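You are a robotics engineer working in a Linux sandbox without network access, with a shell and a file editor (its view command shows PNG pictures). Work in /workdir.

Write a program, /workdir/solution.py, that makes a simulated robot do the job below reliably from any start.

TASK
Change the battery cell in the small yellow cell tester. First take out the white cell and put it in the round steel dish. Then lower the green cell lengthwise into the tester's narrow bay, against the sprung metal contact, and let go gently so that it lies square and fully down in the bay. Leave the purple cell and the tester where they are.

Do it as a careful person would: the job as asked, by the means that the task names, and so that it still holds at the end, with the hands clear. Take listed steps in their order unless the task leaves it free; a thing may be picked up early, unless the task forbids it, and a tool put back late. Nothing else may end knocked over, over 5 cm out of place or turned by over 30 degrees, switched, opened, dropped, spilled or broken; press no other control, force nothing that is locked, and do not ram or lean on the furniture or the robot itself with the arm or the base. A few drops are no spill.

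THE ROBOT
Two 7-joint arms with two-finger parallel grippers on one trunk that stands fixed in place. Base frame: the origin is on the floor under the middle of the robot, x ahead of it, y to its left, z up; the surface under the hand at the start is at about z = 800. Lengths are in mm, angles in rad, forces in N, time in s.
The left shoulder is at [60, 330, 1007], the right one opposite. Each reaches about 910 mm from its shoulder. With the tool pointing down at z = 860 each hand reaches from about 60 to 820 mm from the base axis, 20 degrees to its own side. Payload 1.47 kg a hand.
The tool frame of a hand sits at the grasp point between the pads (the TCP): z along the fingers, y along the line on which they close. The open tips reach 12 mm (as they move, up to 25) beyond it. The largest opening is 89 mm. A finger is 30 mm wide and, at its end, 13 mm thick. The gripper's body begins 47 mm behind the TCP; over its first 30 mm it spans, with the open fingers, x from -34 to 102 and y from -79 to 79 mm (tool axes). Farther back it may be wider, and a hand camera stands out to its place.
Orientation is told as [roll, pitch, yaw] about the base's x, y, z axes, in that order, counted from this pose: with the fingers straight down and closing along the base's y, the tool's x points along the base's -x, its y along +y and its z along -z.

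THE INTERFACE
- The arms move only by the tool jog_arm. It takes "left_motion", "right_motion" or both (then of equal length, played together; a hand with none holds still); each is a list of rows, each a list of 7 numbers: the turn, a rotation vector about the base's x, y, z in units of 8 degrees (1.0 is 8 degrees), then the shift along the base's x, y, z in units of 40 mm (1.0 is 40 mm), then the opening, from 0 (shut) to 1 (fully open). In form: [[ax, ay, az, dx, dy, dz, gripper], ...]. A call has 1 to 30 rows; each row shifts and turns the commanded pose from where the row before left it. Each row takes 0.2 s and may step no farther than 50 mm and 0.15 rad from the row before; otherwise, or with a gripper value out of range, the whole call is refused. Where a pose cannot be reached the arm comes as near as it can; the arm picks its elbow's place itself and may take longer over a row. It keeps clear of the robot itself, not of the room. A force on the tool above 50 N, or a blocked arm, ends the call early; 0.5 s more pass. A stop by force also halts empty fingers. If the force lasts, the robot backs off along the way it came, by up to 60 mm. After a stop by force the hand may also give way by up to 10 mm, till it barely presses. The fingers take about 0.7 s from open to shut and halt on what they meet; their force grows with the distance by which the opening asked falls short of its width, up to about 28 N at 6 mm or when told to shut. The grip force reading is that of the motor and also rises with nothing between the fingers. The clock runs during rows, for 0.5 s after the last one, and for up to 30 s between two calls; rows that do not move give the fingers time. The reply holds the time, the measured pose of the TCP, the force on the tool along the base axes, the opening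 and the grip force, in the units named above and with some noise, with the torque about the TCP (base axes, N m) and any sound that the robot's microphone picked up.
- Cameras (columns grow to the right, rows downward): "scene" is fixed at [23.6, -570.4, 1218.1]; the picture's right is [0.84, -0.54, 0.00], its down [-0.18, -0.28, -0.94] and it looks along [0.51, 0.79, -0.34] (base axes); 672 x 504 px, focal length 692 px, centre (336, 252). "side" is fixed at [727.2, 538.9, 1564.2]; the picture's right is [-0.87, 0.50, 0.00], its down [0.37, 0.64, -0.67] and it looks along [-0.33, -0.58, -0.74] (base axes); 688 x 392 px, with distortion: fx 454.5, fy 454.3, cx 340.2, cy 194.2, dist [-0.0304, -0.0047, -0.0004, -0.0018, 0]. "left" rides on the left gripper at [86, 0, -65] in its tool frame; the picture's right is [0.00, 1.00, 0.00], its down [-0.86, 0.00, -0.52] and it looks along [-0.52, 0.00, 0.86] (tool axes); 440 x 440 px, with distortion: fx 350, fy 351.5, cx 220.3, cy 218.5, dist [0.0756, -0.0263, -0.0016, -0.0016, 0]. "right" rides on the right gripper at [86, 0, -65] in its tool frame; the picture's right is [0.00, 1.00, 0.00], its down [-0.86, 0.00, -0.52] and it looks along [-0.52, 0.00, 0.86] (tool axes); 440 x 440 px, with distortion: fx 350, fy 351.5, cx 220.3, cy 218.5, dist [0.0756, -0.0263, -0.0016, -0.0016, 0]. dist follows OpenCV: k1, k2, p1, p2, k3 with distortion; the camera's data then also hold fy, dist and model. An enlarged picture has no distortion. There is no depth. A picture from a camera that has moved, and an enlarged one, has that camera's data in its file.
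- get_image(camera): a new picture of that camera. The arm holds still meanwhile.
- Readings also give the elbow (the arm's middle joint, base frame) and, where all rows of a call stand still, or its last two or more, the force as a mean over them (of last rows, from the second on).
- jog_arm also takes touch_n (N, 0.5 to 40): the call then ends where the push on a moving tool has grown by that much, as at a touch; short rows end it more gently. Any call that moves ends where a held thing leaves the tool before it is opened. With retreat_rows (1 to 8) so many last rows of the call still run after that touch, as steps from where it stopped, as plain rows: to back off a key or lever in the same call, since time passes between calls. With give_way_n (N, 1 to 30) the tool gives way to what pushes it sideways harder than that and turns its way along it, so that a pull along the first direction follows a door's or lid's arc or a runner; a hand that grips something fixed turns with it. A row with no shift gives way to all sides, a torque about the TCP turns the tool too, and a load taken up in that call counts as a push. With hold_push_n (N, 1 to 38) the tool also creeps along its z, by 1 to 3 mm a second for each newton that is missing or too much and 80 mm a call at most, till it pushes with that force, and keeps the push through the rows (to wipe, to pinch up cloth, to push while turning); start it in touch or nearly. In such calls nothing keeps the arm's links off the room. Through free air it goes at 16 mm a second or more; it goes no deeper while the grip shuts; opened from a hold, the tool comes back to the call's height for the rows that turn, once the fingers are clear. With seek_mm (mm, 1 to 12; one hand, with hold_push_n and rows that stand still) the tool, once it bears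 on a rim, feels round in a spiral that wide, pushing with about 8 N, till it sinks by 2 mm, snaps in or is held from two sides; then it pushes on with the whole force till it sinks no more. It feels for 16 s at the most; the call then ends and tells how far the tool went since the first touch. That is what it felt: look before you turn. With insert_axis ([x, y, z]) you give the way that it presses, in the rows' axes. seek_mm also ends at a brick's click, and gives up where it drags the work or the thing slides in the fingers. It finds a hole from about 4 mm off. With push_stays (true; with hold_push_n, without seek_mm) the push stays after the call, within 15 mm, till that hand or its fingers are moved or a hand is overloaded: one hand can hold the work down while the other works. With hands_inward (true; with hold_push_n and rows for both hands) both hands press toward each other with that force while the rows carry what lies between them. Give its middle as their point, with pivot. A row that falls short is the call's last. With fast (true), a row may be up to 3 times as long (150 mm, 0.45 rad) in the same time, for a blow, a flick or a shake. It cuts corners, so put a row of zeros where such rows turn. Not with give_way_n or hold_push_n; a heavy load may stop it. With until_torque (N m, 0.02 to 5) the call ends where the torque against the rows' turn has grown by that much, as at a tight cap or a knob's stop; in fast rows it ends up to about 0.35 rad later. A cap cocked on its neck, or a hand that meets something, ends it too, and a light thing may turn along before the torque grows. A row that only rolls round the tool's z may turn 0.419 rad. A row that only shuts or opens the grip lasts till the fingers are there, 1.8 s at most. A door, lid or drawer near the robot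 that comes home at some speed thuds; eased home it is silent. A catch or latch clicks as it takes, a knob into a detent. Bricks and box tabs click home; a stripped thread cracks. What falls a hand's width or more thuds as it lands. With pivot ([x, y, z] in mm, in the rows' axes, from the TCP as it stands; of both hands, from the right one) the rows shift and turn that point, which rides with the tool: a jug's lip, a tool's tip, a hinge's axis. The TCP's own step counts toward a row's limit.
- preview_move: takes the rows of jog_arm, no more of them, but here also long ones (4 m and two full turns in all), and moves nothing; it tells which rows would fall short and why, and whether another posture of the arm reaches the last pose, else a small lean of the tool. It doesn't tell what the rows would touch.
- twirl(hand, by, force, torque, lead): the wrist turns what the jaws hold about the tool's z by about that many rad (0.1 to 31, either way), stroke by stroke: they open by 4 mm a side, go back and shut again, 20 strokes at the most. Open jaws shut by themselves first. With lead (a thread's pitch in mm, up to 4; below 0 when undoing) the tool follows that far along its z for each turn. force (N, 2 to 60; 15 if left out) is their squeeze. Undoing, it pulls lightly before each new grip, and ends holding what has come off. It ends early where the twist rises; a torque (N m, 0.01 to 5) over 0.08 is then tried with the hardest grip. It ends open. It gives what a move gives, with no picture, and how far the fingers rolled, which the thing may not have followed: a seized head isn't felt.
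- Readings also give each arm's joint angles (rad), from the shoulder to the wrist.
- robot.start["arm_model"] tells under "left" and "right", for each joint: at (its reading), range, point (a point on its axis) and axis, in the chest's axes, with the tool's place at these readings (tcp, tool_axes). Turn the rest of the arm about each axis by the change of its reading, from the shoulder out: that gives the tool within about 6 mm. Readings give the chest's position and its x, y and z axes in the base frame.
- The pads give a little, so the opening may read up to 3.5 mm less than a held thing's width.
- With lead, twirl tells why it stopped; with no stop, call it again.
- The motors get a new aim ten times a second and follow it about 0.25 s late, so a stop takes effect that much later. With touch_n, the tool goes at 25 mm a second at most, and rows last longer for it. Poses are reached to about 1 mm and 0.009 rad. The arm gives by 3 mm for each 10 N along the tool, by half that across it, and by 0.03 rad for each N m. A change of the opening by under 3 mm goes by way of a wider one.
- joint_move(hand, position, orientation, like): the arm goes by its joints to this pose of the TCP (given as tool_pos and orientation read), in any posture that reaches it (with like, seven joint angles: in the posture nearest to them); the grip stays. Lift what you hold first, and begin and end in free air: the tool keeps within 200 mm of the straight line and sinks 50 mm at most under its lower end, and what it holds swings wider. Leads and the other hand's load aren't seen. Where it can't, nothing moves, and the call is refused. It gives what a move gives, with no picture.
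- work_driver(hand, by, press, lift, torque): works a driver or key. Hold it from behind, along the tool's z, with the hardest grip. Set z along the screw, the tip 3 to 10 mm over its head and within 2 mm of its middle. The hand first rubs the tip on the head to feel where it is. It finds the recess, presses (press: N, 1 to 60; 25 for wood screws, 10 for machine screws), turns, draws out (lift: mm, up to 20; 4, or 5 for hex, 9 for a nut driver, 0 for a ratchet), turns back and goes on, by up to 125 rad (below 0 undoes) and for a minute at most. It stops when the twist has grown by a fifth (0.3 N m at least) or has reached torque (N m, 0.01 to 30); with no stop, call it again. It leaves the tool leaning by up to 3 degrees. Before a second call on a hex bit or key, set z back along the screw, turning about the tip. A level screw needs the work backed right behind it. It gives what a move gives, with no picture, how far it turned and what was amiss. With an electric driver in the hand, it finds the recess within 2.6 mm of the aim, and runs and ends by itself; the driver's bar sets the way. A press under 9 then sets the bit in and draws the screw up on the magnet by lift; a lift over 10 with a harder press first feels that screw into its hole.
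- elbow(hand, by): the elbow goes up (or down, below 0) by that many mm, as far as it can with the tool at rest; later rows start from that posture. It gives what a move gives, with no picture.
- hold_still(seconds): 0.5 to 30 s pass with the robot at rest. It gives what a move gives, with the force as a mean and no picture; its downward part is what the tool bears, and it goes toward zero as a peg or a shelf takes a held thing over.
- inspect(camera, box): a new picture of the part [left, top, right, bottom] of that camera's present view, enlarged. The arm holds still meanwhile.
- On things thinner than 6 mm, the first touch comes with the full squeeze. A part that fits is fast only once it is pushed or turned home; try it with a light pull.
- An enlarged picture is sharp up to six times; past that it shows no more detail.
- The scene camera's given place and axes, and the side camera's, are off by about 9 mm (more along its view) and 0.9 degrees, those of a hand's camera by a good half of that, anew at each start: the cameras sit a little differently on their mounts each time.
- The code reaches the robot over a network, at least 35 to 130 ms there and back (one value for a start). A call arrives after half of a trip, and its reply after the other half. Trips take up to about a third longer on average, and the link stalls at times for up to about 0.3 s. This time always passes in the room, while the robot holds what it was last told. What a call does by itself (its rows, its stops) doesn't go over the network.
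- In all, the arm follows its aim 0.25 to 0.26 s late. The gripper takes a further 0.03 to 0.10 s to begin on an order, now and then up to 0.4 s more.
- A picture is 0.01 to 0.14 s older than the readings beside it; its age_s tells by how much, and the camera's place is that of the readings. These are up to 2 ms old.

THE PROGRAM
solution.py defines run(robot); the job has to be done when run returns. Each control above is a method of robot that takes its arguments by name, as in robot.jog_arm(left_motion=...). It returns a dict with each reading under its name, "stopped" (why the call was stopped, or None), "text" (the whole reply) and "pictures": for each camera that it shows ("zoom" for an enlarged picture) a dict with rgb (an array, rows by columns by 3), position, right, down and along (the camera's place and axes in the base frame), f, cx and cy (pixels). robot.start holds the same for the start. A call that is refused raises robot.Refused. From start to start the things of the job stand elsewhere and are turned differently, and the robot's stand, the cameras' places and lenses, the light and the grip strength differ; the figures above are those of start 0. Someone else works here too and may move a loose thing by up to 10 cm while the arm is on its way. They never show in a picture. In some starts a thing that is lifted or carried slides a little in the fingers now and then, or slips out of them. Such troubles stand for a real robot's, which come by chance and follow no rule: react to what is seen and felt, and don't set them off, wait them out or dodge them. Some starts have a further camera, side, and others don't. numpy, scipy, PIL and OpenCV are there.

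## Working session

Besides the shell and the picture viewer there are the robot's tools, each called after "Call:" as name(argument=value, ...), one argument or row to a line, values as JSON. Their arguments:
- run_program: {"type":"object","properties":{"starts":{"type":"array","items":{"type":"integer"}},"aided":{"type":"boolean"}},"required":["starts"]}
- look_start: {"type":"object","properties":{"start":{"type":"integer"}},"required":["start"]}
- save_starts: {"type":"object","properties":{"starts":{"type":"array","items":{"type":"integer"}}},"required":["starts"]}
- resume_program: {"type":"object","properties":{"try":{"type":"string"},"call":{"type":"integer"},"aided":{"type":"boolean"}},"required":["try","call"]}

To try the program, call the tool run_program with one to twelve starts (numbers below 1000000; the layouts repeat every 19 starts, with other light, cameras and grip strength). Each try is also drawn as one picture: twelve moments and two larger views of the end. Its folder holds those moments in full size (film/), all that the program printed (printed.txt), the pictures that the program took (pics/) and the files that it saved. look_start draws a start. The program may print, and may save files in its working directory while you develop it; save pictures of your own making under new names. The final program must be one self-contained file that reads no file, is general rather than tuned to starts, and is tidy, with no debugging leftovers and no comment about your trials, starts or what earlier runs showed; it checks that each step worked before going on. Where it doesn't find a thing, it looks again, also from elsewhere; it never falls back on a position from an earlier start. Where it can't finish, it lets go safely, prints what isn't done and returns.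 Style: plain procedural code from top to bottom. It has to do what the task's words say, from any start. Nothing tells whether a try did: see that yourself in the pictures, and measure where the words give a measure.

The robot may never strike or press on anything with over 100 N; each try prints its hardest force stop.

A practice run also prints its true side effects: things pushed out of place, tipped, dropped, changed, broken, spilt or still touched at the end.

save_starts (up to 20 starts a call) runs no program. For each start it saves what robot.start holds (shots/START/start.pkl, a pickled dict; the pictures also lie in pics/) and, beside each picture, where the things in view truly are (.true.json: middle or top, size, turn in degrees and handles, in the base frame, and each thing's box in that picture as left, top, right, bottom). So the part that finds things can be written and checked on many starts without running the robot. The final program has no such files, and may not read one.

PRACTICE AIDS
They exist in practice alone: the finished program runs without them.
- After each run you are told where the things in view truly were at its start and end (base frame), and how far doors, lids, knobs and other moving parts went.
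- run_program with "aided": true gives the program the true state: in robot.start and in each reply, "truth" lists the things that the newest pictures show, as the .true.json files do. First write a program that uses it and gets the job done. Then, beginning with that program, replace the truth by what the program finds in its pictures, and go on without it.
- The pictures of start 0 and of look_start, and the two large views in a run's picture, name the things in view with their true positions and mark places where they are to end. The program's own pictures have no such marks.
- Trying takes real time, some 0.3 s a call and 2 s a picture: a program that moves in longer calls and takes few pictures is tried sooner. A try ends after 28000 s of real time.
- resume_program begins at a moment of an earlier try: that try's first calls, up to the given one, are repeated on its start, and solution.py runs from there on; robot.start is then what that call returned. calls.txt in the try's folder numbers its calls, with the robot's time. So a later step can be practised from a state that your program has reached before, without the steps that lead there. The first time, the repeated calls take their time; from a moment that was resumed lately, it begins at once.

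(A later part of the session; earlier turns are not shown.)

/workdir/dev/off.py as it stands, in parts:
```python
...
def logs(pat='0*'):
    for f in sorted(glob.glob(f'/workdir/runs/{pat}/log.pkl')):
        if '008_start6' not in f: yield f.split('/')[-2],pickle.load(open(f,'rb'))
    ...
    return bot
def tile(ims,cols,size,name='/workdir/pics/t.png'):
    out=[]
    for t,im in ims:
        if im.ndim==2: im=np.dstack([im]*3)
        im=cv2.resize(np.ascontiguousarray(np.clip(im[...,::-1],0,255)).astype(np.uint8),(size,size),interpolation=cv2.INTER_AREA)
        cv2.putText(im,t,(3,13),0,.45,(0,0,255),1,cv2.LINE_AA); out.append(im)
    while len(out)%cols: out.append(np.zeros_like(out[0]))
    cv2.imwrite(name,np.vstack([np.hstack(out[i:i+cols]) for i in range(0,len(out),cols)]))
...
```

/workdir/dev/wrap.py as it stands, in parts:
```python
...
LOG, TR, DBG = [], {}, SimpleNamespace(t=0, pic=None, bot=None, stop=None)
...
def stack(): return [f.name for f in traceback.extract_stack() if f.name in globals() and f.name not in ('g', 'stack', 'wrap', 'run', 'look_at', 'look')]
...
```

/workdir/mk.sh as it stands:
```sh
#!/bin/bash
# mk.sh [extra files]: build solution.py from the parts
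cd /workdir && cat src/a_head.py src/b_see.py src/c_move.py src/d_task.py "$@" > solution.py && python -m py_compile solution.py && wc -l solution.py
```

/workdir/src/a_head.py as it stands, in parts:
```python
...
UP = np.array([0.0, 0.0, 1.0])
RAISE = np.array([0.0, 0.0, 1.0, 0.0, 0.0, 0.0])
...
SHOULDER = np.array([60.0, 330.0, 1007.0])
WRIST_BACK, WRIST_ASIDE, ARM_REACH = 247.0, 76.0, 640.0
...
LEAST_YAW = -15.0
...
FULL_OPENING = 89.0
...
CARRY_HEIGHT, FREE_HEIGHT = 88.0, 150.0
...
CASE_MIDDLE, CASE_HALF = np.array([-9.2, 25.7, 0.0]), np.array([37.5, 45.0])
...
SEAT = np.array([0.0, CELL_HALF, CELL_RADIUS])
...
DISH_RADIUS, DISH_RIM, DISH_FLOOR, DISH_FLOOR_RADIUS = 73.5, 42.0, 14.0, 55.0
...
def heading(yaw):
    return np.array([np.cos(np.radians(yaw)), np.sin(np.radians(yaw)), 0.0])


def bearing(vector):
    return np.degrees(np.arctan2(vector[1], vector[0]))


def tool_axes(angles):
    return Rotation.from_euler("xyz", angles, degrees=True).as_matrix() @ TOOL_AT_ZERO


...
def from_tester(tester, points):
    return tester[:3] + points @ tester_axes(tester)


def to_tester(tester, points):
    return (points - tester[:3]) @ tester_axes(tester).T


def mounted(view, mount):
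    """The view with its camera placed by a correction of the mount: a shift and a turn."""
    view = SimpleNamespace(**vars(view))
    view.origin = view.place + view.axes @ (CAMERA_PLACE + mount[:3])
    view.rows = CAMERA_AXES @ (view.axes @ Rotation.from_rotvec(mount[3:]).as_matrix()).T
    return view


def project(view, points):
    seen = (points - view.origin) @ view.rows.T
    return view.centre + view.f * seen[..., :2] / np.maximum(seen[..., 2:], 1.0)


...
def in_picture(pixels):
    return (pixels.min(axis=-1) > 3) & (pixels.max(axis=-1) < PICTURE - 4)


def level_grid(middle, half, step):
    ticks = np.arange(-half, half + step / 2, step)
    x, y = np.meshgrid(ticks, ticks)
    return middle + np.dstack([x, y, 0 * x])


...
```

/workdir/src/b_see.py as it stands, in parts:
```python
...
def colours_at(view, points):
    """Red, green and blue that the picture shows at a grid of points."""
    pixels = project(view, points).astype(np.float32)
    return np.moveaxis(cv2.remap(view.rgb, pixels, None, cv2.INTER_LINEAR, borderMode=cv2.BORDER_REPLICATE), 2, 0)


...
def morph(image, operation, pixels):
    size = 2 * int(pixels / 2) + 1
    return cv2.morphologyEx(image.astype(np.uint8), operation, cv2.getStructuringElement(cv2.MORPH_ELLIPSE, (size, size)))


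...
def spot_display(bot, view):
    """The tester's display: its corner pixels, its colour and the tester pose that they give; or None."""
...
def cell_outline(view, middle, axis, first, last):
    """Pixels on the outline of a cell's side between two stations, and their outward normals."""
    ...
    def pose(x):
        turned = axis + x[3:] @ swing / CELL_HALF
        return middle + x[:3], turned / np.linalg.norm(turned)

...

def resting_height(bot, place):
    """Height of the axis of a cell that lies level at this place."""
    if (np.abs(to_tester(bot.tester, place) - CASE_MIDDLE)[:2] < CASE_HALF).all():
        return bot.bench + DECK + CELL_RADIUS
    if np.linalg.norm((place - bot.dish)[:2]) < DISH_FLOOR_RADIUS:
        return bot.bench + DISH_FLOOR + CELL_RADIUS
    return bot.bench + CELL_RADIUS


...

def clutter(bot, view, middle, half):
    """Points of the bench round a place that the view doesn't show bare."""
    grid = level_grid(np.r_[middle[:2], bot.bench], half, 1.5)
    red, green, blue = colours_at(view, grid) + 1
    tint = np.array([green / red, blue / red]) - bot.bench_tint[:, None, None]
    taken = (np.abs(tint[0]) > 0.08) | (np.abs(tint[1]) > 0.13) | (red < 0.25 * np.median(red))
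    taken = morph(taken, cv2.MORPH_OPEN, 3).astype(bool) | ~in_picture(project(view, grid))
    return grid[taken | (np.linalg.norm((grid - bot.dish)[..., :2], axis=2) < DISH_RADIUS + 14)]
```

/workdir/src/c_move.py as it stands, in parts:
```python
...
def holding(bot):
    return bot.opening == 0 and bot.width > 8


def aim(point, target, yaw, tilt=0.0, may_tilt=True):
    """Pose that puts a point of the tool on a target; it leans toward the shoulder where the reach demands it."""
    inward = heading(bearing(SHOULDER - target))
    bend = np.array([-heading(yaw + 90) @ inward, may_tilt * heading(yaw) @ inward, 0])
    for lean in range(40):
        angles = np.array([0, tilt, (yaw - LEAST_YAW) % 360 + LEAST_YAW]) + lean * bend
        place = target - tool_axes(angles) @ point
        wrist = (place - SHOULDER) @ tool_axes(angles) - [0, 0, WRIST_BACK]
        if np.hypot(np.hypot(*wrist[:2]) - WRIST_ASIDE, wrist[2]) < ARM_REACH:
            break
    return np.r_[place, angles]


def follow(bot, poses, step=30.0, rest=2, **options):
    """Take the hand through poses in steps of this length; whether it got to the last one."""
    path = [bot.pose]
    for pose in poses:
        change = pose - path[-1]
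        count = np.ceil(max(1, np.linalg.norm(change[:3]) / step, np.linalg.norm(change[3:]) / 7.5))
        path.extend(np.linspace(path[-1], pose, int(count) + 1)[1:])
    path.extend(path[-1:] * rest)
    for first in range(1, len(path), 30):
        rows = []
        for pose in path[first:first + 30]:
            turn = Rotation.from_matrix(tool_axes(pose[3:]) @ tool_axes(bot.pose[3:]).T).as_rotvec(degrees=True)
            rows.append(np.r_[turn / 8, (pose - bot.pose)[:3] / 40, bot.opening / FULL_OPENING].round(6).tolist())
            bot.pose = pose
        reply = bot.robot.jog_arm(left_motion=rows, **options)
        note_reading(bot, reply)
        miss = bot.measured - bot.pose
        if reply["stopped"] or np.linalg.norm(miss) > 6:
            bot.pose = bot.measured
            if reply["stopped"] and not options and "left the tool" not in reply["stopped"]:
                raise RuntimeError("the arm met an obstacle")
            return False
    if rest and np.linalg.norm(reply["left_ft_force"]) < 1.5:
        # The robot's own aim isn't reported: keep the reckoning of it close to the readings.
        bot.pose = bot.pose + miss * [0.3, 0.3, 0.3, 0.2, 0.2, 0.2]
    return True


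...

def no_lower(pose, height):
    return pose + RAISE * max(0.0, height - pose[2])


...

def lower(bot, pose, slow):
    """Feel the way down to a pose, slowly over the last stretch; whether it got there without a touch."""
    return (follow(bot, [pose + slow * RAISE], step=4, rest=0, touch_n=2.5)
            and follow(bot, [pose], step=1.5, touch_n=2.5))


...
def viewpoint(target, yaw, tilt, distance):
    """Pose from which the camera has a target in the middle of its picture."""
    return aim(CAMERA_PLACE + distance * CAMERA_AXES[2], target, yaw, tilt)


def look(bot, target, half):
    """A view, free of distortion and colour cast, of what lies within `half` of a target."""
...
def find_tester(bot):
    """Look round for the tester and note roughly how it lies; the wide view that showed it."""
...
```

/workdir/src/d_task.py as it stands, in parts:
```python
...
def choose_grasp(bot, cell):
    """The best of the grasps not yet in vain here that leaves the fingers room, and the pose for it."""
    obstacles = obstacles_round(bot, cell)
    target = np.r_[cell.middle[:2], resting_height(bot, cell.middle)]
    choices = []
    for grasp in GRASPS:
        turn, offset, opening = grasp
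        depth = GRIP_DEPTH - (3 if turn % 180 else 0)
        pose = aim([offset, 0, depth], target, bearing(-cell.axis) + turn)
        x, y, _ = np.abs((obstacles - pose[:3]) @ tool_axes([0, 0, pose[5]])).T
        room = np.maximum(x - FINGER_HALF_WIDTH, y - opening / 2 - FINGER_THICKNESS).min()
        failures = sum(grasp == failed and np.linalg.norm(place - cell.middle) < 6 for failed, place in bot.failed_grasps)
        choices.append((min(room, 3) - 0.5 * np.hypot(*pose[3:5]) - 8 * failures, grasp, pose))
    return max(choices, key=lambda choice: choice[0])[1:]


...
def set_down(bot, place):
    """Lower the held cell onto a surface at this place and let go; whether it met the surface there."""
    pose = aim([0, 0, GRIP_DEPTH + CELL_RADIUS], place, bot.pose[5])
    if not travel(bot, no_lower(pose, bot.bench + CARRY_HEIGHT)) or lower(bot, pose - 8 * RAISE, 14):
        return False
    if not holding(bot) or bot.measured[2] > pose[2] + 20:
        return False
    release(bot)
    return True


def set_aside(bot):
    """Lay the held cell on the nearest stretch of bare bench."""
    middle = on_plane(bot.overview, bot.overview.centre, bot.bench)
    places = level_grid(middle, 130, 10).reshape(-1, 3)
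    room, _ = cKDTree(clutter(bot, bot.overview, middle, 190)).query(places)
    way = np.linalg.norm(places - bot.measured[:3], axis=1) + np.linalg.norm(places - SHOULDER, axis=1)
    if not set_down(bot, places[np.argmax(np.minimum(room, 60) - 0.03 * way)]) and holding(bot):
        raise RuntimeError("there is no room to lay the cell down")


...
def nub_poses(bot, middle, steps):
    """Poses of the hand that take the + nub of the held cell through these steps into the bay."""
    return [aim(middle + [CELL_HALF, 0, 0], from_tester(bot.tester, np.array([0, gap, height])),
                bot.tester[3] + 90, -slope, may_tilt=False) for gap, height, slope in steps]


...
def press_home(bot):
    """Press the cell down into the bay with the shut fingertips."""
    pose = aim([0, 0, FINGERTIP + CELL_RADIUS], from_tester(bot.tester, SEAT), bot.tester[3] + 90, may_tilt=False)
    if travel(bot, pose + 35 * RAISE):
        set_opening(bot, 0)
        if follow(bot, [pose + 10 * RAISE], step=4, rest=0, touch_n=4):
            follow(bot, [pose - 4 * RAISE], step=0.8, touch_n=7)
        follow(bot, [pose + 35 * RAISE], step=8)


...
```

Call:
run_program(
  starts=[0,16,7],
  aided=true,
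)

```text
start 0: the program ran to its end; ended at 703 s after 316 calls; force stops 0; side effects: none; picture: runs/012_start0/film.png
truly, at the start (base frame, mm): white battery cell middle [689.0, 171.0, 823.0], turned -90.0 degrees; dish top [360.0, -51.0, 814.0], turned 128.0 degrees; green battery cell middle [570.0, 121.0, 807.0], turned -24.0 degrees; tester bay top [669.0, 171.0, 816.0], turned -90.0 degrees; kitchen scale tare button middle [514.0, 385.0, 819.0], slid to -0.0 (shut 0.0, open 2.0); steel parts dish middle [360.0, -51.0, 821.0], turned 128.0 degrees; grey resin ball cup middle [620.0, 270.0, 806.0], turned -90.0 degrees; kitchen scale middle [600.0, 440.0, 809.0], turned -90.0 degrees; sprung contact middle [669.0, 195.0, 824.0], slid to -0.0 (shut 0.0, open 5.0); cell tester key middle [638.0, 142.0, 818.0], slid to -0.0 (shut 0.0, open 2.0); cell tester middle [660.0, 170.0, 814.0], turned -90.0 degrees; white resin ball cup middle [700.0, 280.0, 806.0], turned -90.0 degrees; lab beaker middle [710.0, -95.0, 847.0], turned -90.0 degrees; purple battery cell middle [659.0, 50.0, 807.0], turned -90.0 degrees; curing time dial middle [772.0, 315.0, 826.0], turned to 0.0 degrees (shut 0.0, open 180.0)
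truly, at the end (base frame, mm): white battery cell middle [361.0, -50.0, 821.0], turned -90.0 degrees; dish top [360.0, -51.0, 814.0], turned 128.0 degrees; green battery cell middle [263.0, 336.0, 807.0], turned 86.0 degrees; tester bay top [669.0, 171.0, 816.0], turned -90.0 degrees; steel parts dish middle [360.0, -51.0, 821.0], turned 128.0 degrees; cell tester key middle [638.0, 142.0, 818.0], slid to -0.0 (shut 0.0, open 2.0); purple battery cell middle [659.0, 50.0, 807.0], turned -90.0 degrees; cell tester middle [660.0, 170.0, 814.0], turned -90.0 degrees; sprung contact middle [669.0, 195.0, 824.0], slid to -0.0 (shut 0.0, open 5.0); lab beaker middle [710.0, -95.0, 847.0], turned -90.0 degrees; grey resin ball cup middle [620.0, 270.0, 806.0], turned -90.0 degrees; ultrasonic bath start key middle [818.0, 40.0, 867.0], slid to -0.0 (shut 0.0, open 2.0); white resin ball cup middle [700.0, 280.0, 806.0], turned -90.0 degrees; kitchen scale tare button middle [514.0, 385.0, 819.0], slid to -0.0 (shut 0.0, open 2.0)
truly, parts that move: kitchen scale tare button slides from 0 (shut) to 2 (open) mm: -0 at the start, -0 to -0 on the way, -0 at the end; sprung contact slides from 0 (shut) to 5 (open) mm: -0 at the start, -0 to -0 on the way, -0 at the end; cell tester key slides from 0 (shut) to 2 (open) mm: -0 at the start, -0 to -0 on the way, -0 at the end; curing time dial turns from 0 (shut) to 180 (open) degrees: 0 at the start, 0 to 0 on the way, 0 at the end; ultrasonic bath start key slides from 0 (shut) to 2 (open) mm: -0 at the start, -0 to -0 on the way, -0 at the end; curing box start key slides from 0 (shut) to 2 (open) mm: -0 at the start, -0 to -0 on the way, -0 at the end; curing box lid turns from 0 (shut) to 100 (open) degrees: -0 at the start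, -0 to -0 on the way, -0 at the end; ultrasonic bath lid turns from 0 (shut) to 105 (open) degrees: 105 at the start, 105 to 105 on the way, 105 at the end
('match 0.94 level True err', '[0.3 0.3 0.3]', 'slope 0.0')
234 grasp (90, 0, 62) [379.3 218.3 826.8   0.    0.   -3.8]
257 grip ('[ 0.3 -0.  19.8]', False) 49.9
268 stop set_down/lower short [-0.5 -0.7  5.1] w 49.9 
271 aside [280.1 250.5 856.7   0.1   0.   -4. ]
295 exam 28 green [279.5 250.3 807.3] ('match 0.94 level True err', '[ 0.4 -0.1  0.3]', 'slope 0.0')
295 grasp (90, 0, 62) [280.4 250.9 826.8   0.    0.   -3.8]
318 grip ('[-0.4 -0.  19.4]', False) 50.3
328 stop set_down/lower short [0.4 0.5 6. ] w 50.3 
332 aside [263.4 335.8 858.    0.   -0.1  -3.8]
355 exam 31 green [262.  335.2 807.3] ('match 0.95 level True err', '[-0.   0.5  0.3]', 'slope 0.0')
355 grasp (90, 0, 62) [263.  335.5 826.8   0.    0.   -4.1]
384 grip ('[-0.2 -0.  19.7]', False) 50.0
394 stop set_down/lower short [ 0.3 -0.8  5.3] w 50.0 
397 aside [254.  248.7 856.6   0.2  -0.1  -3.9]
420 exam 34 green [253.7 247.7 807.3] ('match 0.94 level True err', '[-0.1  0.2  0.3]', 'slope 0.0')
420 grasp (90, 0, 62) [254.9 248.2 826.8   0.    0.   -4.1]
443 grip ('[-0.8  0.  19.5]', False) 49.9
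453 stop set_down/lower short [-0.5 -0.2  5.3] w 49.9 
456 aside [264.1 331.7 857.3  -0.2  -0.1  -4. ]
479 exam 37 green [264.3 332.2 807.3] ('match 0.95 level True err', '[-0.   0.1  0.3]', 'slope 0.0')
479 grasp (90, 0, 62) [265.  332.1 826.8   0.    0.   -4.1]
503 grip ('[ 0.1 -0.  19.1]', False) 49.9
513 stop set_down/lower short [-0.2 -0.   4.7] w 49.9 
516 aside [254.3 244.6 856.7  -0.1   0.3  -4. ]
539 exam 40 green [253.3 245.  807.3] ('match 0.95 level True err', '[ 0.2 -0.2  0.3]', 'slope 0.0')
539 grasp (90, 0, 62) [254.2 245.8 826.8   0.    0.   -4.3]
568 grip ('[-0.1  0.  19.2]', False) 49.8
578 stop set_down/lower short [ 0.9 -0.5  4.9] w 49.8 
582 aside [268.8 338.1 856.5   0.1  -0.2  -4.3]
605 exam 43 green [268.  338.2 807.3] ('match 0.97 level True err', '[ 0.1 -0.3  0.3]', 'slope 0.0')
605 grasp (270, 0, 62) [269.1 338.7 826.8   0.    0.  175.6]
623 grip ('[-0.2  0.  19.4]', False) 49.8
633 stop set_down/lower short [0.2 0.3 5.1] w 49.8 
636 aside [260.8 252.4 856.6  -0.1   0.1 175.7]
659 exam 46 green [261.  251.6 807.3] ('match 0.95 level True err', '[-0.3  0.6  0.3]', 'slope 0.0')
659 grasp (90, 0, 62) [261.7 252.6 826.8   0.    0.   -4.8]
684 grip ('[-0.4 -0.  19.4]', False) 50.0
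694 stop set_down/lower short [-0.1 -0.3  5. ] w 50.0 
697 aside [263.5 335.9 856.9   0.2   0.2  -4.8]
Not done: seat the green cell in the tester's bay (the green cell couldn't be seated).
703 end 46

start 16: the program ran to its end; ended at 610 s after 293 calls; force stops 0; side effects: none; picture: runs/012_start16/film.png
truly, at the start (base frame, mm): white battery cell middle [739.0, 121.0, 823.0], turned -90.0 degrees; dish top [523.0, -141.0, 814.0], turned 6.0 degrees; green battery cell middle [561.0, 105.0, 807.0], turned -47.0 degrees; tester bay top [719.0, 121.0, 816.0], turned -90.0 degrees; steel parts dish middle [523.0, -141.0, 821.0], turned 6.0 degrees; kitchen scale tare button middle [564.0, 335.0, 819.0], slid to -0.0 (shut 0.0, open 2.0); purple battery cell middle [709.0, 0.0, 807.0], turned -90.0 degrees; lab beaker middle [760.0, -145.0, 847.0], turned -90.0 degrees; cell tester key middle [688.0, 92.0, 818.0], slid to -0.0 (shut 0.0, open 2.0)
truly, at the end (base frame, mm): white battery cell middle [523.0, -142.0, 821.0], turned -90.0 degrees; dish top [523.0, -141.0, 814.0], turned 6.0 degrees; green battery cell middle [309.0, 262.0, 807.0], turned -47.0 degrees; tester bay top [719.0, 121.0, 816.0], turned -90.0 degrees; steel parts dish middle [523.0, -141.0, 821.0], turned 6.0 degrees; cell tester key middle [688.0, 92.0, 818.0], slid to -0.0 (shut 0.0, open 2.0); purple battery cell middle [709.0, 0.0, 807.0], turned -90.0 degrees; cell tester middle [710.0, 120.0, 814.0], turned -90.0 degrees; sprung contact middle [719.0, 145.0, 824.0], slid to -0.0 (shut 0.0, open 5.0); grey resin ball cup middle [670.0, 220.0, 806.0], turned -90.0 degrees; kitchen scale tare button middle [564.0, 335.0, 819.0], slid to -0.0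 (shut 0.0, open 2.0); lab beaker middle [760.0, -145.0, 847.0], turned -90.0 degrees; white resin ball cup middle [750.0, 230.0, 806.0], turned -90.0 degrees; ultrasonic bath start key middle [868.0, -10.0, 867.0], slid to -0.0 (shut 0.0, open 2.0)
truly, parts that move: kitchen scale tare button slides from 0 (shut) to 2 (open) mm: -0 at the start, -0 to -0 on the way, -0 at the end; cell tester key slides from 0 (shut) to 2 (open) mm: -0 at the start, -0 to -0 on the way, -0 at the end; sprung contact slides from 0 (shut) to 5 (open) mm: -0 at the start, -0 to -0 on the way, -0 at the end; ultrasonic bath start key slides from 0 (shut) to 2 (open) mm: -0 at the start, -0 to -0 on the way, -0 at the end; curing time dial turns from 0 (shut) to 180 (open) degrees: 0 at the start, 0 to 0 on the way, 0 at the end; curing box start key slides from 0 (shut) to 2 (open) mm: -0 at the start, -0 to -0 on the way, -0 at the end; curing box lid turns from 0 (shut) to 100 (open) degrees: -0 at the start, -0 to -0 on the way, -0 at the end; ultrasonic bath lid turns from 0 (shut) to 105 (open) degrees: 105 at the start, 105 to 105 on the way, 105 at the end
29 grasp (270, 0, 62) [376.  228.5 827.1   0.    0.   42.7]
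252 grip ('[ 0.1 -0.  19.1]', False) 50.1
262 stop set_down/lower short [ 0.6 -0.1  4.9] w 50.1 
265 aside [314.4 294.9 856.8  -0.1   0.   42.7]
280 exam 30 green [316.3 296.7 807.6] ('match 0.95 level True err', '[ 0.  -0.1  0.6]', 'slope 0.0')
280 grasp (90, 0, 62) [316.  296.9 827.1   0.    0.  222.9]
298 grip ('[-0.7 -0.  19.5]', False) 49.7
309 stop set_down/lower short [-0.3  0.2  4.9] w 49.7 
312 aside [306.2 383.5 857.1   0.   -0.1 223.1]
332 exam 33 green [307.7 384.5 807.6] ('match 1.00 level True err', '[-0.  -0.1  0.6]', 'slope 0.0')
332 grasp (90, 0, 62) [309.  385.9 827.1   0.    0.  223.1]
349 grip ('[-0.2  0.  19.7]', False) 49.9
358 stop set_down/lower short [0.  0.6 5.1] w 49.9 
362 aside [308.9 300.5 856.9   0.    0.1 223.1]
382 exam 36 green [307.  298.8 807.6] ('match 1.00 level True err', '[0.1 0.1 0.6]', 'slope 0.0')
382 grasp (270, 0, 62) [308.1 300.1 827.1   0.    0.   43.2]
399 grip ('[-0.3  0.  19.7]', False) 50.3
408 stop set_down/lower short [ 0.4 -0.1  5.3] w 50.3 
412 aside [310.9 389.2 857.1  -0.2  -0.3  43.3]
426 exam 39 green [311.2 388.8 807.6] ('match 1.00 level True err', '[ 0.4 -0.3  0.6]', 'slope 0.0')
426 grasp (90, 0, 62) [312.4 389.7 827.1   0.    0.  223.5]
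443 grip ('[-0.   0.  19.7]', False) 50.1
453 stop set_down/lower short [-0.6 -0.4  5.1] w 50.1 
456 aside [311.7 308.1 857.6   0.    0.  223.4]
476 exam 42 green [310.6 306.3 807.6] ('match 1.00 level True err', '[-0.3 -0.7  0.6]', 'slope 0.0')
476 grasp (0, -24, 24) [328.3 289.9 830.1   0.    0.  133.6]
487 grip ('[-23.9  -0.   22.6]', False) 13.8
496 stop set_down/lower short [0.4 0.6 7.8] w 13.8 
500 aside [314.5 227.1 860.1   0.    0.  133.6]
514 stop examine/travel short [-0.6  1.3  9. ] w 88.7 UNREACHED
518 exam 45 green [296.6 243.2 807.6] ('match 1.00 level True err', '[0.1 0.  0.6]', 'slope 0.0')
518 grasp (90, 10, 62) [290.9 238.1 827.1   0.    0.  223.6]
536 grip ('[ 9.8  0.  19.7]', False) 50.1
546 stop set_down/lower short [0.3 0.6 5.6] w 50.1 
549 aside [307.6 334.7 857.1   0.    0.  223.7]
568 exam 48 green [313.5 340.5 807.6] ('match 1.00 level True err', '[-0.2 -0.7  0.6]', 'slope 0.0')
568 grasp (90, 0, 62) [314.8 341.3 827.1   0.    0.  223.8]
587 grip ('[ 0.7 -0.  19.6]', False) 49.8
597 stop set_down/lower short [-0.1 -0.   5.1] w 49.8 
600 aside [309.1 261.3 857.5   0.1  -0.1 223.7]
Not done: seat the green cell in the tester's bay (the green cell couldn't be seated).
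610 end 48

start 7: the program ran to its end; ended at 174 s after 98 calls; force stops 0; side effects: none; picture: runs/012_start7/film.png
truly, at the start (base frame, mm): white battery cell middle [689.0, 171.0, 823.0], turned -90.0 degrees; dish top [499.0, -102.0, 814.0], turned -44.0 degrees; green battery cell middle [569.0, 109.0, 807.0], turned -31.0 degrees; tester bay top [669.0, 171.0, 816.0], turned -90.0 degrees; steel parts dish middle [499.0, -102.0, 821.0], turned -44.0 degrees; kitchen scale tare button middle [514.0, 385.0, 819.0], slid to -0.0 (shut 0.0, open 2.0); grey resin ball cup middle [620.0, 270.0, 806.0], turned -90.0 degrees; cell tester key middle [638.0, 142.0, 818.0], slid to -0.0 (shut 0.0, open 2.0); sprung contact middle [669.0, 195.0, 824.0], slid to -0.0 (shut 0.0, open 5.0); cell tester middle [660.0, 170.0, 814.0], turned -90.0 degrees; kitchen scale middle [600.0, 440.0, 809.0], turned -90.0 degrees; lab beaker middle [710.0, -95.0, 847.0], turned -90.0 degrees; white resin ball cup middle [700.0, 280.0, 806.0], turned -90.0 degrees; purple battery cell middle [659.0, 50.0, 807.0], turned -90.0 degrees
truly, at the end (base frame, mm): white battery cell middle [507.0, -89.0, 821.0], turned -90.0 degrees; dish top [499.0, -102.0, 814.0], turned -44.0 degrees; green battery cell middle [668.0, 170.0, 823.0], turned -91.0 degrees; tester bay top [669.0, 172.0, 816.0], turned -91.0 degrees; steel parts dish middle [499.0, -102.0, 821.0], turned -44.0 degrees; cell tester key middle [637.0, 143.0, 818.0], slid to -0.0 (shut 0.0, open 2.0); purple battery cell middle [659.0, 50.0, 807.0], turned -90.0 degrees; cell tester middle [660.0, 171.0, 814.0], turned -91.0 degrees; sprung contact middle [669.0, 198.0, 824.0], slid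 to 2.4 (shut 0.0, open 5.0); lab beaker middle [710.0, -95.0, 847.0], turned -90.0 degrees; grey resin ball cup middle [620.0, 270.0, 806.0], turned -90.0 degrees; ultrasonic bath start key middle [818.0, 40.0, 867.0], slid to -0.0 (shut 0.0, open 2.0); white resin ball cup middle [700.0, 280.0, 806.0], turned -90.0 degrees; kitchen scale tare button middle [514.0, 385.0, 819.0], slid to -0.0 (shut 0.0, open 2.0)
truly, parts that move: kitchen scale tare button slides from 0 (shut) to 2 (open) mm: -0 at the start, -0 to -0 on the way, -0 at the end; cell tester key slides from 0 (shut) to 2 (open) mm: -0 at the start, -0 to -0 on the way, -0 at the end; sprung contact slides from 0 (shut) to 5 (open) mm: -0 at the start, -0 to 2.5 on the way, 2.4 at the end; ultrasonic bath start key slides from 0 (shut) to 2 (open) mm: -0 at the start, -0 to -0 on the way, -0 at the end; curing time dial turns from 0 (shut) to 180 (open) degrees: 0 at the start, 0 to 0 on the way, 0 at the end; curing box start key slides from 0 (shut) to 2 (open) mm: -0 at the start, -0 to -0 on the way, -0 at the end; curing box lid turns from 0 (shut) to 100 (open) degrees: -0 at the start, -0 to -0 on the way, -0 at the end
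36 cal [668.79, 144.19, 816.8, -0.82] mount [-3.  -2.3 -1.9] 7
58 exam 12 white [689.6 171.6 823.9] ('match 1.00 level True err', '[-0.3  0.9  0.9]', 'slope 0.0')
69 grip ('[-0.4  0.  22.3]', True) 13.6
96 exam 17 green [569.8 107.6 807.9] ('match 1.00 level True err', '[-0.2 -0.3  0.8]', 'slope 0.0')
106 grip ('[ 0.4 -0.  22.5]', True) 14.0
108 stop move_green_to_bay/rise short [ 0.3  0.2 -4.1] w 0.0 SLIP
125 exam 21 green [569.3 106.6 807.9] ('match 1.00 level True err', '[ 0.6 -0.1  0.8]', 'slope 0.0')
136 grip ('[ 0.6 -0.  22.8]', True) 14.0
144 inhand [ 0.6  0.  25.5] true [ 0.6  0.2 25.8] ref [-0.1 -0.2]
152 stop move_green_to_bay/lower_into_bay short [-0.4 -0.   4.9] w 12.5 
170 seat [1.  0.3 0.1] [-0.3 -0.3 -0.9] [667.5 145.1 816.8  -1.8]
Done: the white cell is in the dish and the green cell is seated in the bay.
174 end 28
```

```bash
cd /workdir && head -22 runs/012_start0/printed.txt; head -14 runs/012_start16/printed.txt; cat > dev/off2.py <<'EOF'
import pickle,glob,sys,time
for _p in ('a_head','b_see','c_move','d_task'): exec(open(f'/workdir/src/{_p}.py').read())
np.set_printoptions(precision=2,suppress=True,linewidth=220)
NAMES = dict(green='green battery cell', white='white battery cell')
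def load(run): return pickle.load(open(f'/workdir/runs/{run}/log.pkl','rb'))
def runs(pat): return [f.split('/')[-2] for f in sorted(glob.glob(f'/workdir/runs/{pat}/log.pkl'))]
def mkbot(e):
    b=SimpleNamespace(**e['bot']); b.bench=float(b.bench); b.failed_grasps=[]; return b
def mk(e,bot=None):
    bot=bot or mkbot(e)
    c=e['pic']; p,R=e['pose']
    rgb=cv2.GaussianBlur(np.minimum(c['rgb'].astype(np.float32)/bot.white,255/bot.white.max()).astype(np.float32),(0,0),0.8)
    return mounted(SimpleNamespace(rgb=rgb,f=c['f'],centre=np.array([c['cx'],c['cy']]),place=p,axes=R),bot.mount)
def tile(ims,cols,size,name='/workdir/pics/t.png'):
    out=[]
    for t,im in ims:
        if im.ndim==2: im=np.dstack([im]*3)
        im=cv2.resize(np.ascontiguousarray(np.clip(im[...,::-1],0,255)).astype(np.uint8),(size,size),interpolation=cv2.INTER_AREA)
        cv2.putText(im,t,(3,13),0,.45,(0,0,255),1,cv2.LINE_AA); out.append(im)
    while len(out)%cols: out.append(np.zeros_like(out[0]))
    cv2.imwrite(name,np.vstack([np.hstack(out[i:i+cols]) for i in range(0,len(out),cols)]))
def u8(v): return np.ascontiguousarray(np.clip(v.rgb,0,255).astype(np.uint8))
def dots(im,v,P,col=(255,0,255)):
    for p in project(v,P): cv2.circle(im,tuple(np.round(p*16).astype(int)),16,col,-1,cv2.LINE_AA,4)
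    return im
def draw(v,kind,c,im=None):
    im=u8(v) if im is None else im
    if c is not None:
      for _,a,b in kind.parts:
        for p in cell_outline(v,c.middle,c.axis,a,b)[0]: cv2.circle(im,tuple(np.round(p*16).astype(int)),16,(255,0,255),-1,cv2.LINE_AA,4)
    return im
EOF
cat > dev/t1.py <<'EOF'
exec(open('/workdir/dev/off2.py').read())
ims=[]
for r in runs('012*'):
    L=load(r); k=[i for i,e in enumerate(L) if e['tag']=='examine']
    for i in k[2:4]+k[-2:]:
        e=L[i]; b=mkbot(e); v=mk(e)
        t=e['truth'].get(NAMES['green'])
        P=clutter(b,v,np.array(t['centre']),54)
        ims.append((f'{r} {i}',dots(u8(v),v,P)))
tile(ims,4,380)
EOF
python dev/t1.py
```

```text
37 cal [669.0, 144.06, 816.24, -0.72] mount [-2.8  2.4 -0. ] 7
59 exam 12 white [689.5 171.5 823.3] ('match 1.00 level True err', '[-0.1  1.   0.3]', 'slope 0.0')
69 grip ('[-0.4  0.  22.5]', True) 14.0
83 stop set_down/lower short [0.5 0.5 7.8] w 14.0 
103 exam 16 green [570.3 118.9 807.3] None
120 exam 19 green [548.4 222.7 807.3] ('match 0.93 level True err', '[-0.1  0.4  0.3]', 'slope 0.0')
120 grasp (270, 0, 62) [546.9 221.4 826.8   0.    0.  176.4]
140 grip ('[ 0.   0.  19.5]', False) 50.1
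150 stop set_down/lower short [ 0.5 -0.4  4.9] w 50.1 
153 aside [476.1 183.5 856.9  -0.1   0.  176.4]
176 exam 22 green [475.8 183.3 807.3] ('match 0.94 level True err', '[-0.1  0.4  0.3]', 'slope 0.0')
176 grasp (270, 0, 62) [476.9 183.4 826.8   0.    0.  176.4]
198 grip ('[ 0.4  0.  19.6]', False) 50.7
208 stop set_down/lower short [-0.1 -0.   5.4] w 50.7 
212 aside [378.1 217.2 857.    0.    0.4 176.4]
234 exam 25 green [378.5 218.  807.3] ('match 0.94 level True err', '[0.3 0.3 0.3]', 'slope 0.0')
234 grasp (90, 0, 62) [379.3 218.3 826.8   0.    0.   -3.8]
257 grip ('[ 0.3 -0.  19.8]', False) 49.9
268 stop set_down/lower short [-0.5 -0.7  5.1] w 49.9 
271 aside [280.1 250.5 856.7   0.1   0.   -4. ]
295 exam 28 green [279.5 250.3 807.3] ('match 0.94 level True err', '[ 0.4 -0.1  0.3]', 'slope 0.0')
295 grasp (90, 0, 62) [280.4 250.9 826.8   0.    0.   -3.8]
36 cal [719.2, 94.34, 816.57, 0.24] mount [ 3.1 -1.9 -9.1] 7
48 stop examine/travel short [-58.3 -25.9  43.6] w 88.7 UNREACHED
55 exam 12 white [740.1 122.1 823.6] None
68 exam 14 white [685.9 126.3 823.6] ('match 1.00 level True err', '[-0.2  0.9  0.6]', 'slope 0.0')
78 grip ('[-0.1 -0.  22.8]', True) 14.2
91 stop set_down/lower short [ 0.7 -0.   8.5] w 14.2 
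113 exam 19 green [559.7 103.5 807.6] ('match 0.99 level True err', '[-0.1 -0.4  0.6]', 'slope 0.0')
113 grasp (180, 24, 24) [577.4  87.3 830.1   0.    0.  313.6]
132 grip ('[23.2 -0.  22.4]', False) 14.2
142 stop set_down/lower short [0.7 0.3 8.1] w 14.2 
145 aside [452.5 147.7 860.6   0.1   0.  313.4]
165 exam 21 green [435.1 163.3 807.6] None
178 exam 24 green [498.7 190.  807.6] ('match 0.97 level True err', '[-0.1 -0.1  0.6]', 'slope 0.0')
178 grasp (90, 0, 62) [498.9 188.9 827.1   0.    0.  222.8]
```

View /workdir/pics/t.png

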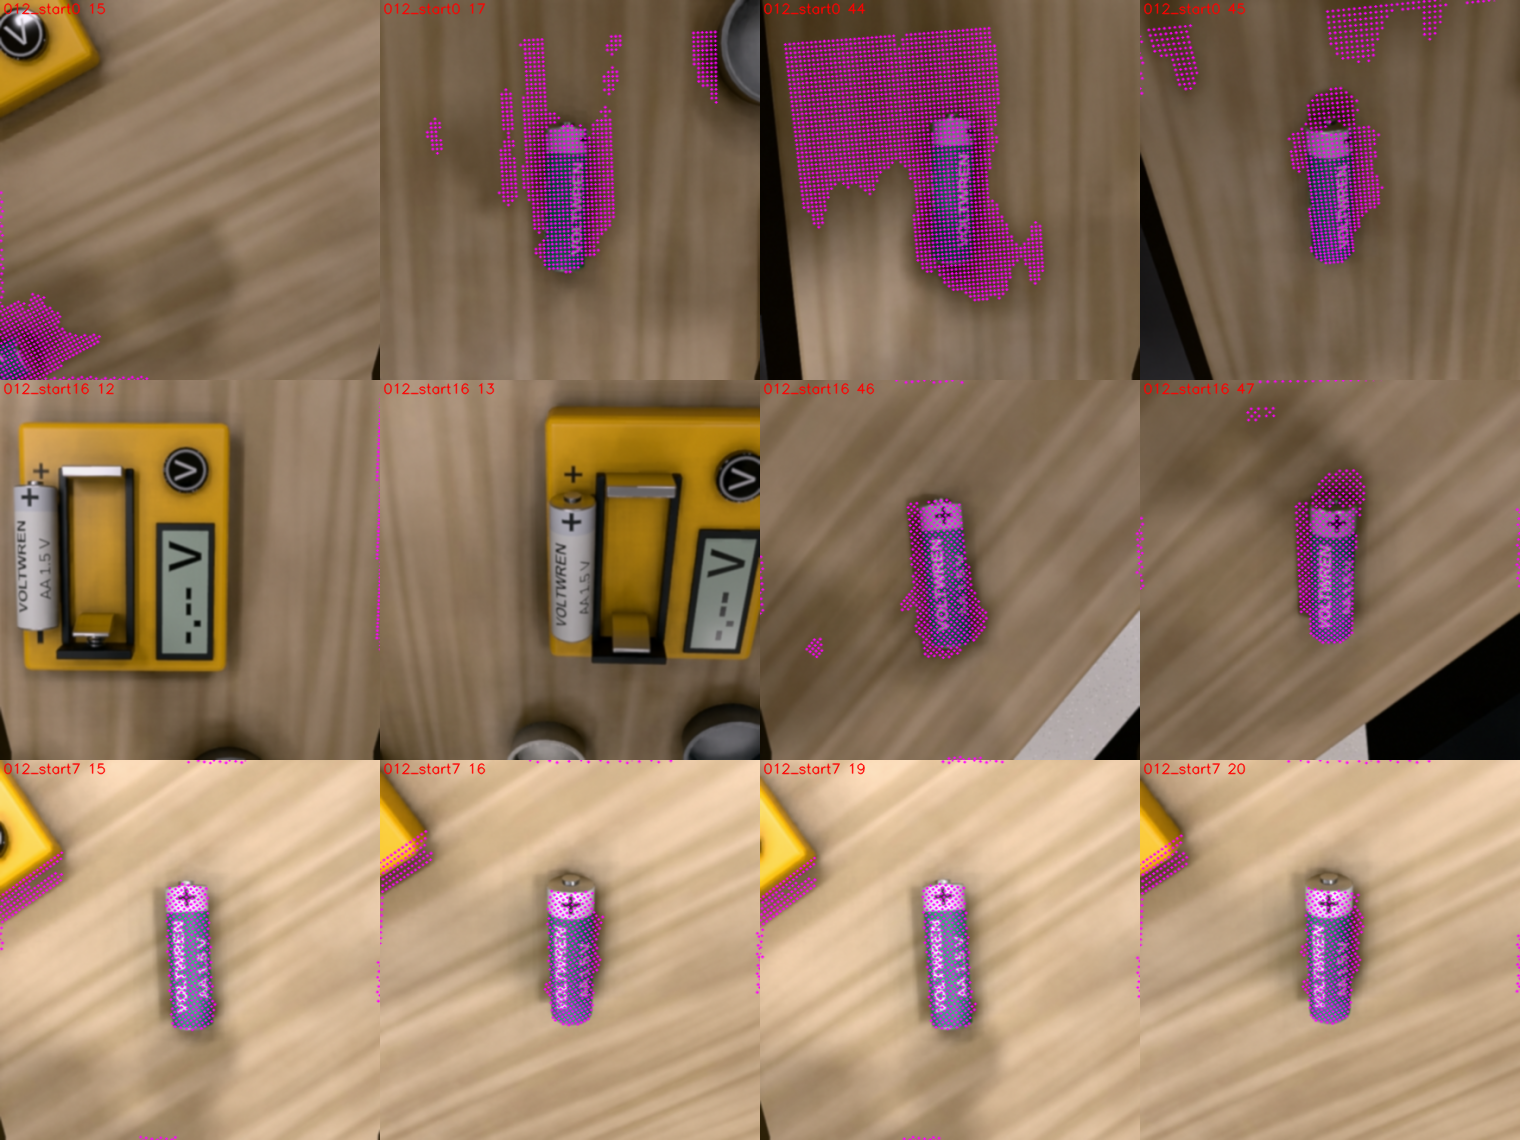

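```bash
cd /workdir && cat > dev/t2.py <<'EOF'
exec(open('/workdir/dev/off2.py').read())
for r in runs('012*'):
    L=load(r); T=[]
    for e in L:
        if e['tag']!='examine' or NAMES['green'] not in e['truth']: continue
        t=e['truth'][NAMES['green']]; c=np.array(t['centre'])
        if np.linalg.norm(c-e['target'])>8: continue
        b=mkbot(e); v=mk(e); g=level_grid(np.r_[c[:2],800],36,1.5)
        al,ac,_=np.abs((g-c)@tool_axes([0,0,t['yaw']])).transpose(2,0,1)
        R,G,B=colours_at(v,g)+1; m=(ac>10)&(ac<30)
        T.append(np.stack([G/R-b.bench_tint[0],B/R-b.bench_tint[1],R/np.median(R)],-1)[m])
    T=np.vstack(T); print(r,b.bench_tint,b.white); print(np.percentile(T,[0,.1,1,50,99,99.9,100],axis=0).T)
    for n in ('purple battery cell','grey resin ball cup','white resin ball cup','lab beaker','kitchen scale','steel parts dish'):
        for e in L[7:]:
            if n in e['truth']:
                v=mk(e); b=mkbot(e); c=np.array(e['truth'][n]['centre'])
                if not in_picture(project(v,c)): continue
                R,G,B=colours_at(v,level_grid(c,4,1))+1
                print('  ',n,np.round([np.median(G/R)-b.bench_tint[0],np.median(B/R)-b.bench_tint[1],np.median(R)/np.median(v.rgb[...,0])],2)); break
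EOF
python dev/t2.py; grep -n "" runs/012_start16/calls.txt | sed -n 28,36p
```

```text
012_start0 [0.84 0.67] [1.   1.01 0.95]
[[-0.16 -0.13 -0.11 -0.02  0.02  0.02  0.03]
 [-0.51 -0.46 -0.38 -0.06  0.05  0.06  0.07]
 [ 0.5   0.54  0.65  1.03  1.58  1.79  1.88]]
   purple battery cell [-0.17  0.55  0.9 ]
   grey resin ball cup [-0.16 -0.43  0.1 ]
   white resin ball cup [-0.16 -0.44  0.15]
   lab beaker [-0.11 -0.43  0.15]
   steel parts dish [0.09 0.22 0.79]
012_start16 [0.84 0.66] [1.   1.06 1.  ]
[[-0.12 -0.1  -0.07 -0.01  0.02  0.02  0.03]
 [-0.45 -0.36 -0.25 -0.02  0.05  0.06  0.07]
 [ 0.4   0.44  0.53  1.02  1.23  1.27  1.31]]
   purple battery cell [-0.18  0.56  0.92]
   grey resin ball cup [0.17 0.39 0.71]
   white resin ball cup [0.13 0.29 1.12]
   lab beaker [ 0.11 -0.1   0.06]
   kitchen scale [-0.15 -0.47  0.13]
   steel parts dish [0.1  0.23 0.63]
012_start7 [0.86 0.7 ] [1.   1.02 0.97]
[[-0.05 -0.04 -0.02  0.    0.02  0.02  0.03]
 [-0.22 -0.15 -0.09  0.    0.03  0.04  0.04]
 [ 0.51  0.53  0.67  1.02  1.19  1.2   1.2 ]]
   purple battery cell [-0.17  0.5   0.91]
   grey resin ball cup [-0.1  -0.36  0.15]
   white resin ball cup [-0.1  -0.39  0.18]
   lab beaker [-0.14 -0.43  0.18]
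   steel parts dish [0.09 0.21 0.77]
28:28 48.5 s jog_arm
29:29 48.5 s inspect
30:30 52.3 s jog_arm
31:31 55.3 s jog_arm
32:32 55.3 s inspect
33:33 57.0 s jog_arm
34:34 58.7 s jog_arm
35:35 62.0 s jog_arm
36:36 62.0 s inspect
```

```bash
cd /workdir && python - <<'EOF'
s=open('src/b_see.py').read()
a=s.index('def clutter(')
s=s[:a]+'''def clutter(bot, view, middle, half):
    """Points of the bench round a place that the view doesn't show as bare wood."""
    grid = level_grid(np.r_[middle[:2], bot.bench], half, 1.5)
    red, green, blue = colours_at(view, grid) + 1
    taken = (green / red > bot.bench_tint[0] + 0.08) | (blue / red > bot.bench_tint[1] + 0.12) | (red < 0.28 * np.median(red))
    taken = morph(taken, cv2.MORPH_OPEN, 3).astype(bool) | ~in_picture(project(view, grid))
    return grid[taken | over_tester(bot, grid) | (np.linalg.norm((grid - bot.dish)[..., :2], axis=2) < DISH_RADIUS + 14)]
'''
s=s.replace('''def resting_height(bot, place):
    """Height of the axis of a cell that lies level at this place."""
    if (np.abs(to_tester(bot.tester, place) - CASE_MIDDLE)[:2] < CASE_HALF).all():
''','''def over_tester(bot, places):
    return (np.abs(to_tester(bot.tester, places) - CASE_MIDDLE)[..., :2] < CASE_HALF).all(axis=-1)


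def resting_height(bot, place):
    """Height of the axis of a cell that lies level at this place."""
    if over_tester(bot, place):
''')
open('src/b_see.py','w').write(s)

s=open('src/c_move.py').read()
a=s.index('def aim('); b=s.index('def follow(')
s=s[:a]+'''def facing(yaw, tilt=0.0):
    """Angles of the hand, with the yaw in the range that the wrist covers; a tilt below 0 lowers the camera's side."""
    return np.array([0.0, tilt, (yaw - LEAST_YAW) % 360 + LEAST_YAW])


def aim(point, target, angles, may_tilt=True):
    """Pose that puts a point of the tool on a target; it leans toward the shoulder where the reach demands it."""
    inward = heading(bearing(SHOULDER - target))
    bend = np.array([-heading(angles[2] + 90) @ inward, may_tilt * heading(angles[2]) @ inward, 0])
    for lean in range(40):
        axes = tool_axes(angles + lean * bend)
        place = target - axes @ point
        wrist = (place - SHOULDER) @ axes - [0, 0, WRIST_BACK]
        if np.hypot(np.hypot(*wrist[:2]) - WRIST_ASIDE, wrist[2]) < ARM_REACH:
            break
    return np.r_[place, angles + lean * bend]


'''+s[b:]
a=s.index('def no_lower('); b=s.index('def lower(')
s=s[:a]+'''def glide(bot, pose, step, **options):
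    """Go straight to a pose, leaning on the way where the reach demands it."""
    change = pose - bot.pose
    count = 1 + int(max(np.linalg.norm(change[:3]) / 90, np.linalg.norm(change[3:]) / 22))
    way = np.linspace(bot.pose, pose, count + 1)[1:]
    return follow(bot, [aim(np.zeros(3), between[:3], between[3:]) for between in way], step, **options)


def no_lower(pose, height):
    return pose + RAISE * max(0.0, height - pose[2])


def rise(bot, clearance):
    """Go straight up to this height above the bench, if the hand is lower."""
    if bot.pose[2] < bot.bench + clearance - 5:
        glide(bot, no_lower(bot.pose, bot.bench + clearance), 10 if holding(bot) else 20)


def travel(bot, pose):
    """Go to a pose over the things on the bench and feel the way down; an empty hand opens fully on the way."""
    far = np.hypot(*(pose - bot.pose)[:2]) > 60 or abs(pose[5] - bot.pose[5]) > 30
    rise(bot, FREE_HEIGHT if far and not holding(bot) else CARRY_HEIGHT - 10)
    loaded = holding(bot)
    bot.opening = 0 if loaded else FULL_OPENING
    above = no_lower(pose, bot.bench + (CARRY_HEIGHT if loaded else FREE_HEIGHT))
    if far and not glide(bot, above, 20 if loaded else 30):
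        return False
    if far and above[2] == pose[2] or glide(bot, pose, 10, touch_n=4):
        return True
    glide(bot, bot.pose + 15 * RAISE, 10)
    return False


'''+s[b:]
s=s.replace("CAMERA_AXES[2], target, yaw, tilt)","CAMERA_AXES[2], target, facing(yaw, tilt))")
open('src/c_move.py','w').write(s)

s=open('src/d_task.py').read()
s=s.replace("target, bearing(-cell.axis) + turn)","target, facing(bearing(-cell.axis) + turn))")
s=s.replace("place, bot.pose[5])","place, bot.pose[3:] * UP)")
s=s.replace("bot.tester[3] + 90, -slope, may_tilt=False)","facing(bot.tester[3] + 90, -slope), may_tilt=False)")
s=s.replace("from_tester(bot.tester, SEAT), bot.tester[3] + 90, may_tilt=False)","from_tester(bot.tester, SEAT), facing(bot.tester[3] + 90), may_tilt=False)")
s=s.replace("np.linalg.norm(places - bot.measured[:3], axis=1) + np.linalg.norm(places - SHOULDER, axis=1)","np.linalg.norm(places - bot.measured[:3], axis=1) + 0.6 * np.linalg.norm(places - SHOULDER, axis=1)")
open('src/d_task.py','w').write(s)
EOF
cat > dev/exp_cal.py <<'EOF'

VIEWS=[(10,0,280,0),(10,0,170,55),(10,0,170,-55),(10,-12,170,0),(10,-25,170,0),(10,-18,170,50),(90,0,170,55),(90,0,170,-55),(90,0,160,0),(90,25,170,0),(90,40,170,0),(90,35,170,50),(90,-15,170,0),(170,20,170,0),(170,38,170,0),(170,30,170,50),(170,30,170,-50)]
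def calibrate(bot):
    find_tester(bot)
    for yaw,tilt,d,side in VIEWS:
        m=from_tester(bot.tester,CASE_MIDDLE)
        travel(bot,viewpoint(m+side*heading(yaw+90),yaw,tilt,d))
        x=spot_display(bot,look(bot,m,60)); LOG[-1]['view']=(yaw,tilt,d,side)
        if x: bot.tester=x.tester
        else: print('none',yaw,tilt,d,side)
    raise RuntimeError('exp')
EOF
./mk.sh dev/wrap.py dev/exp_cal.py
```

```text
942 solution.py
```

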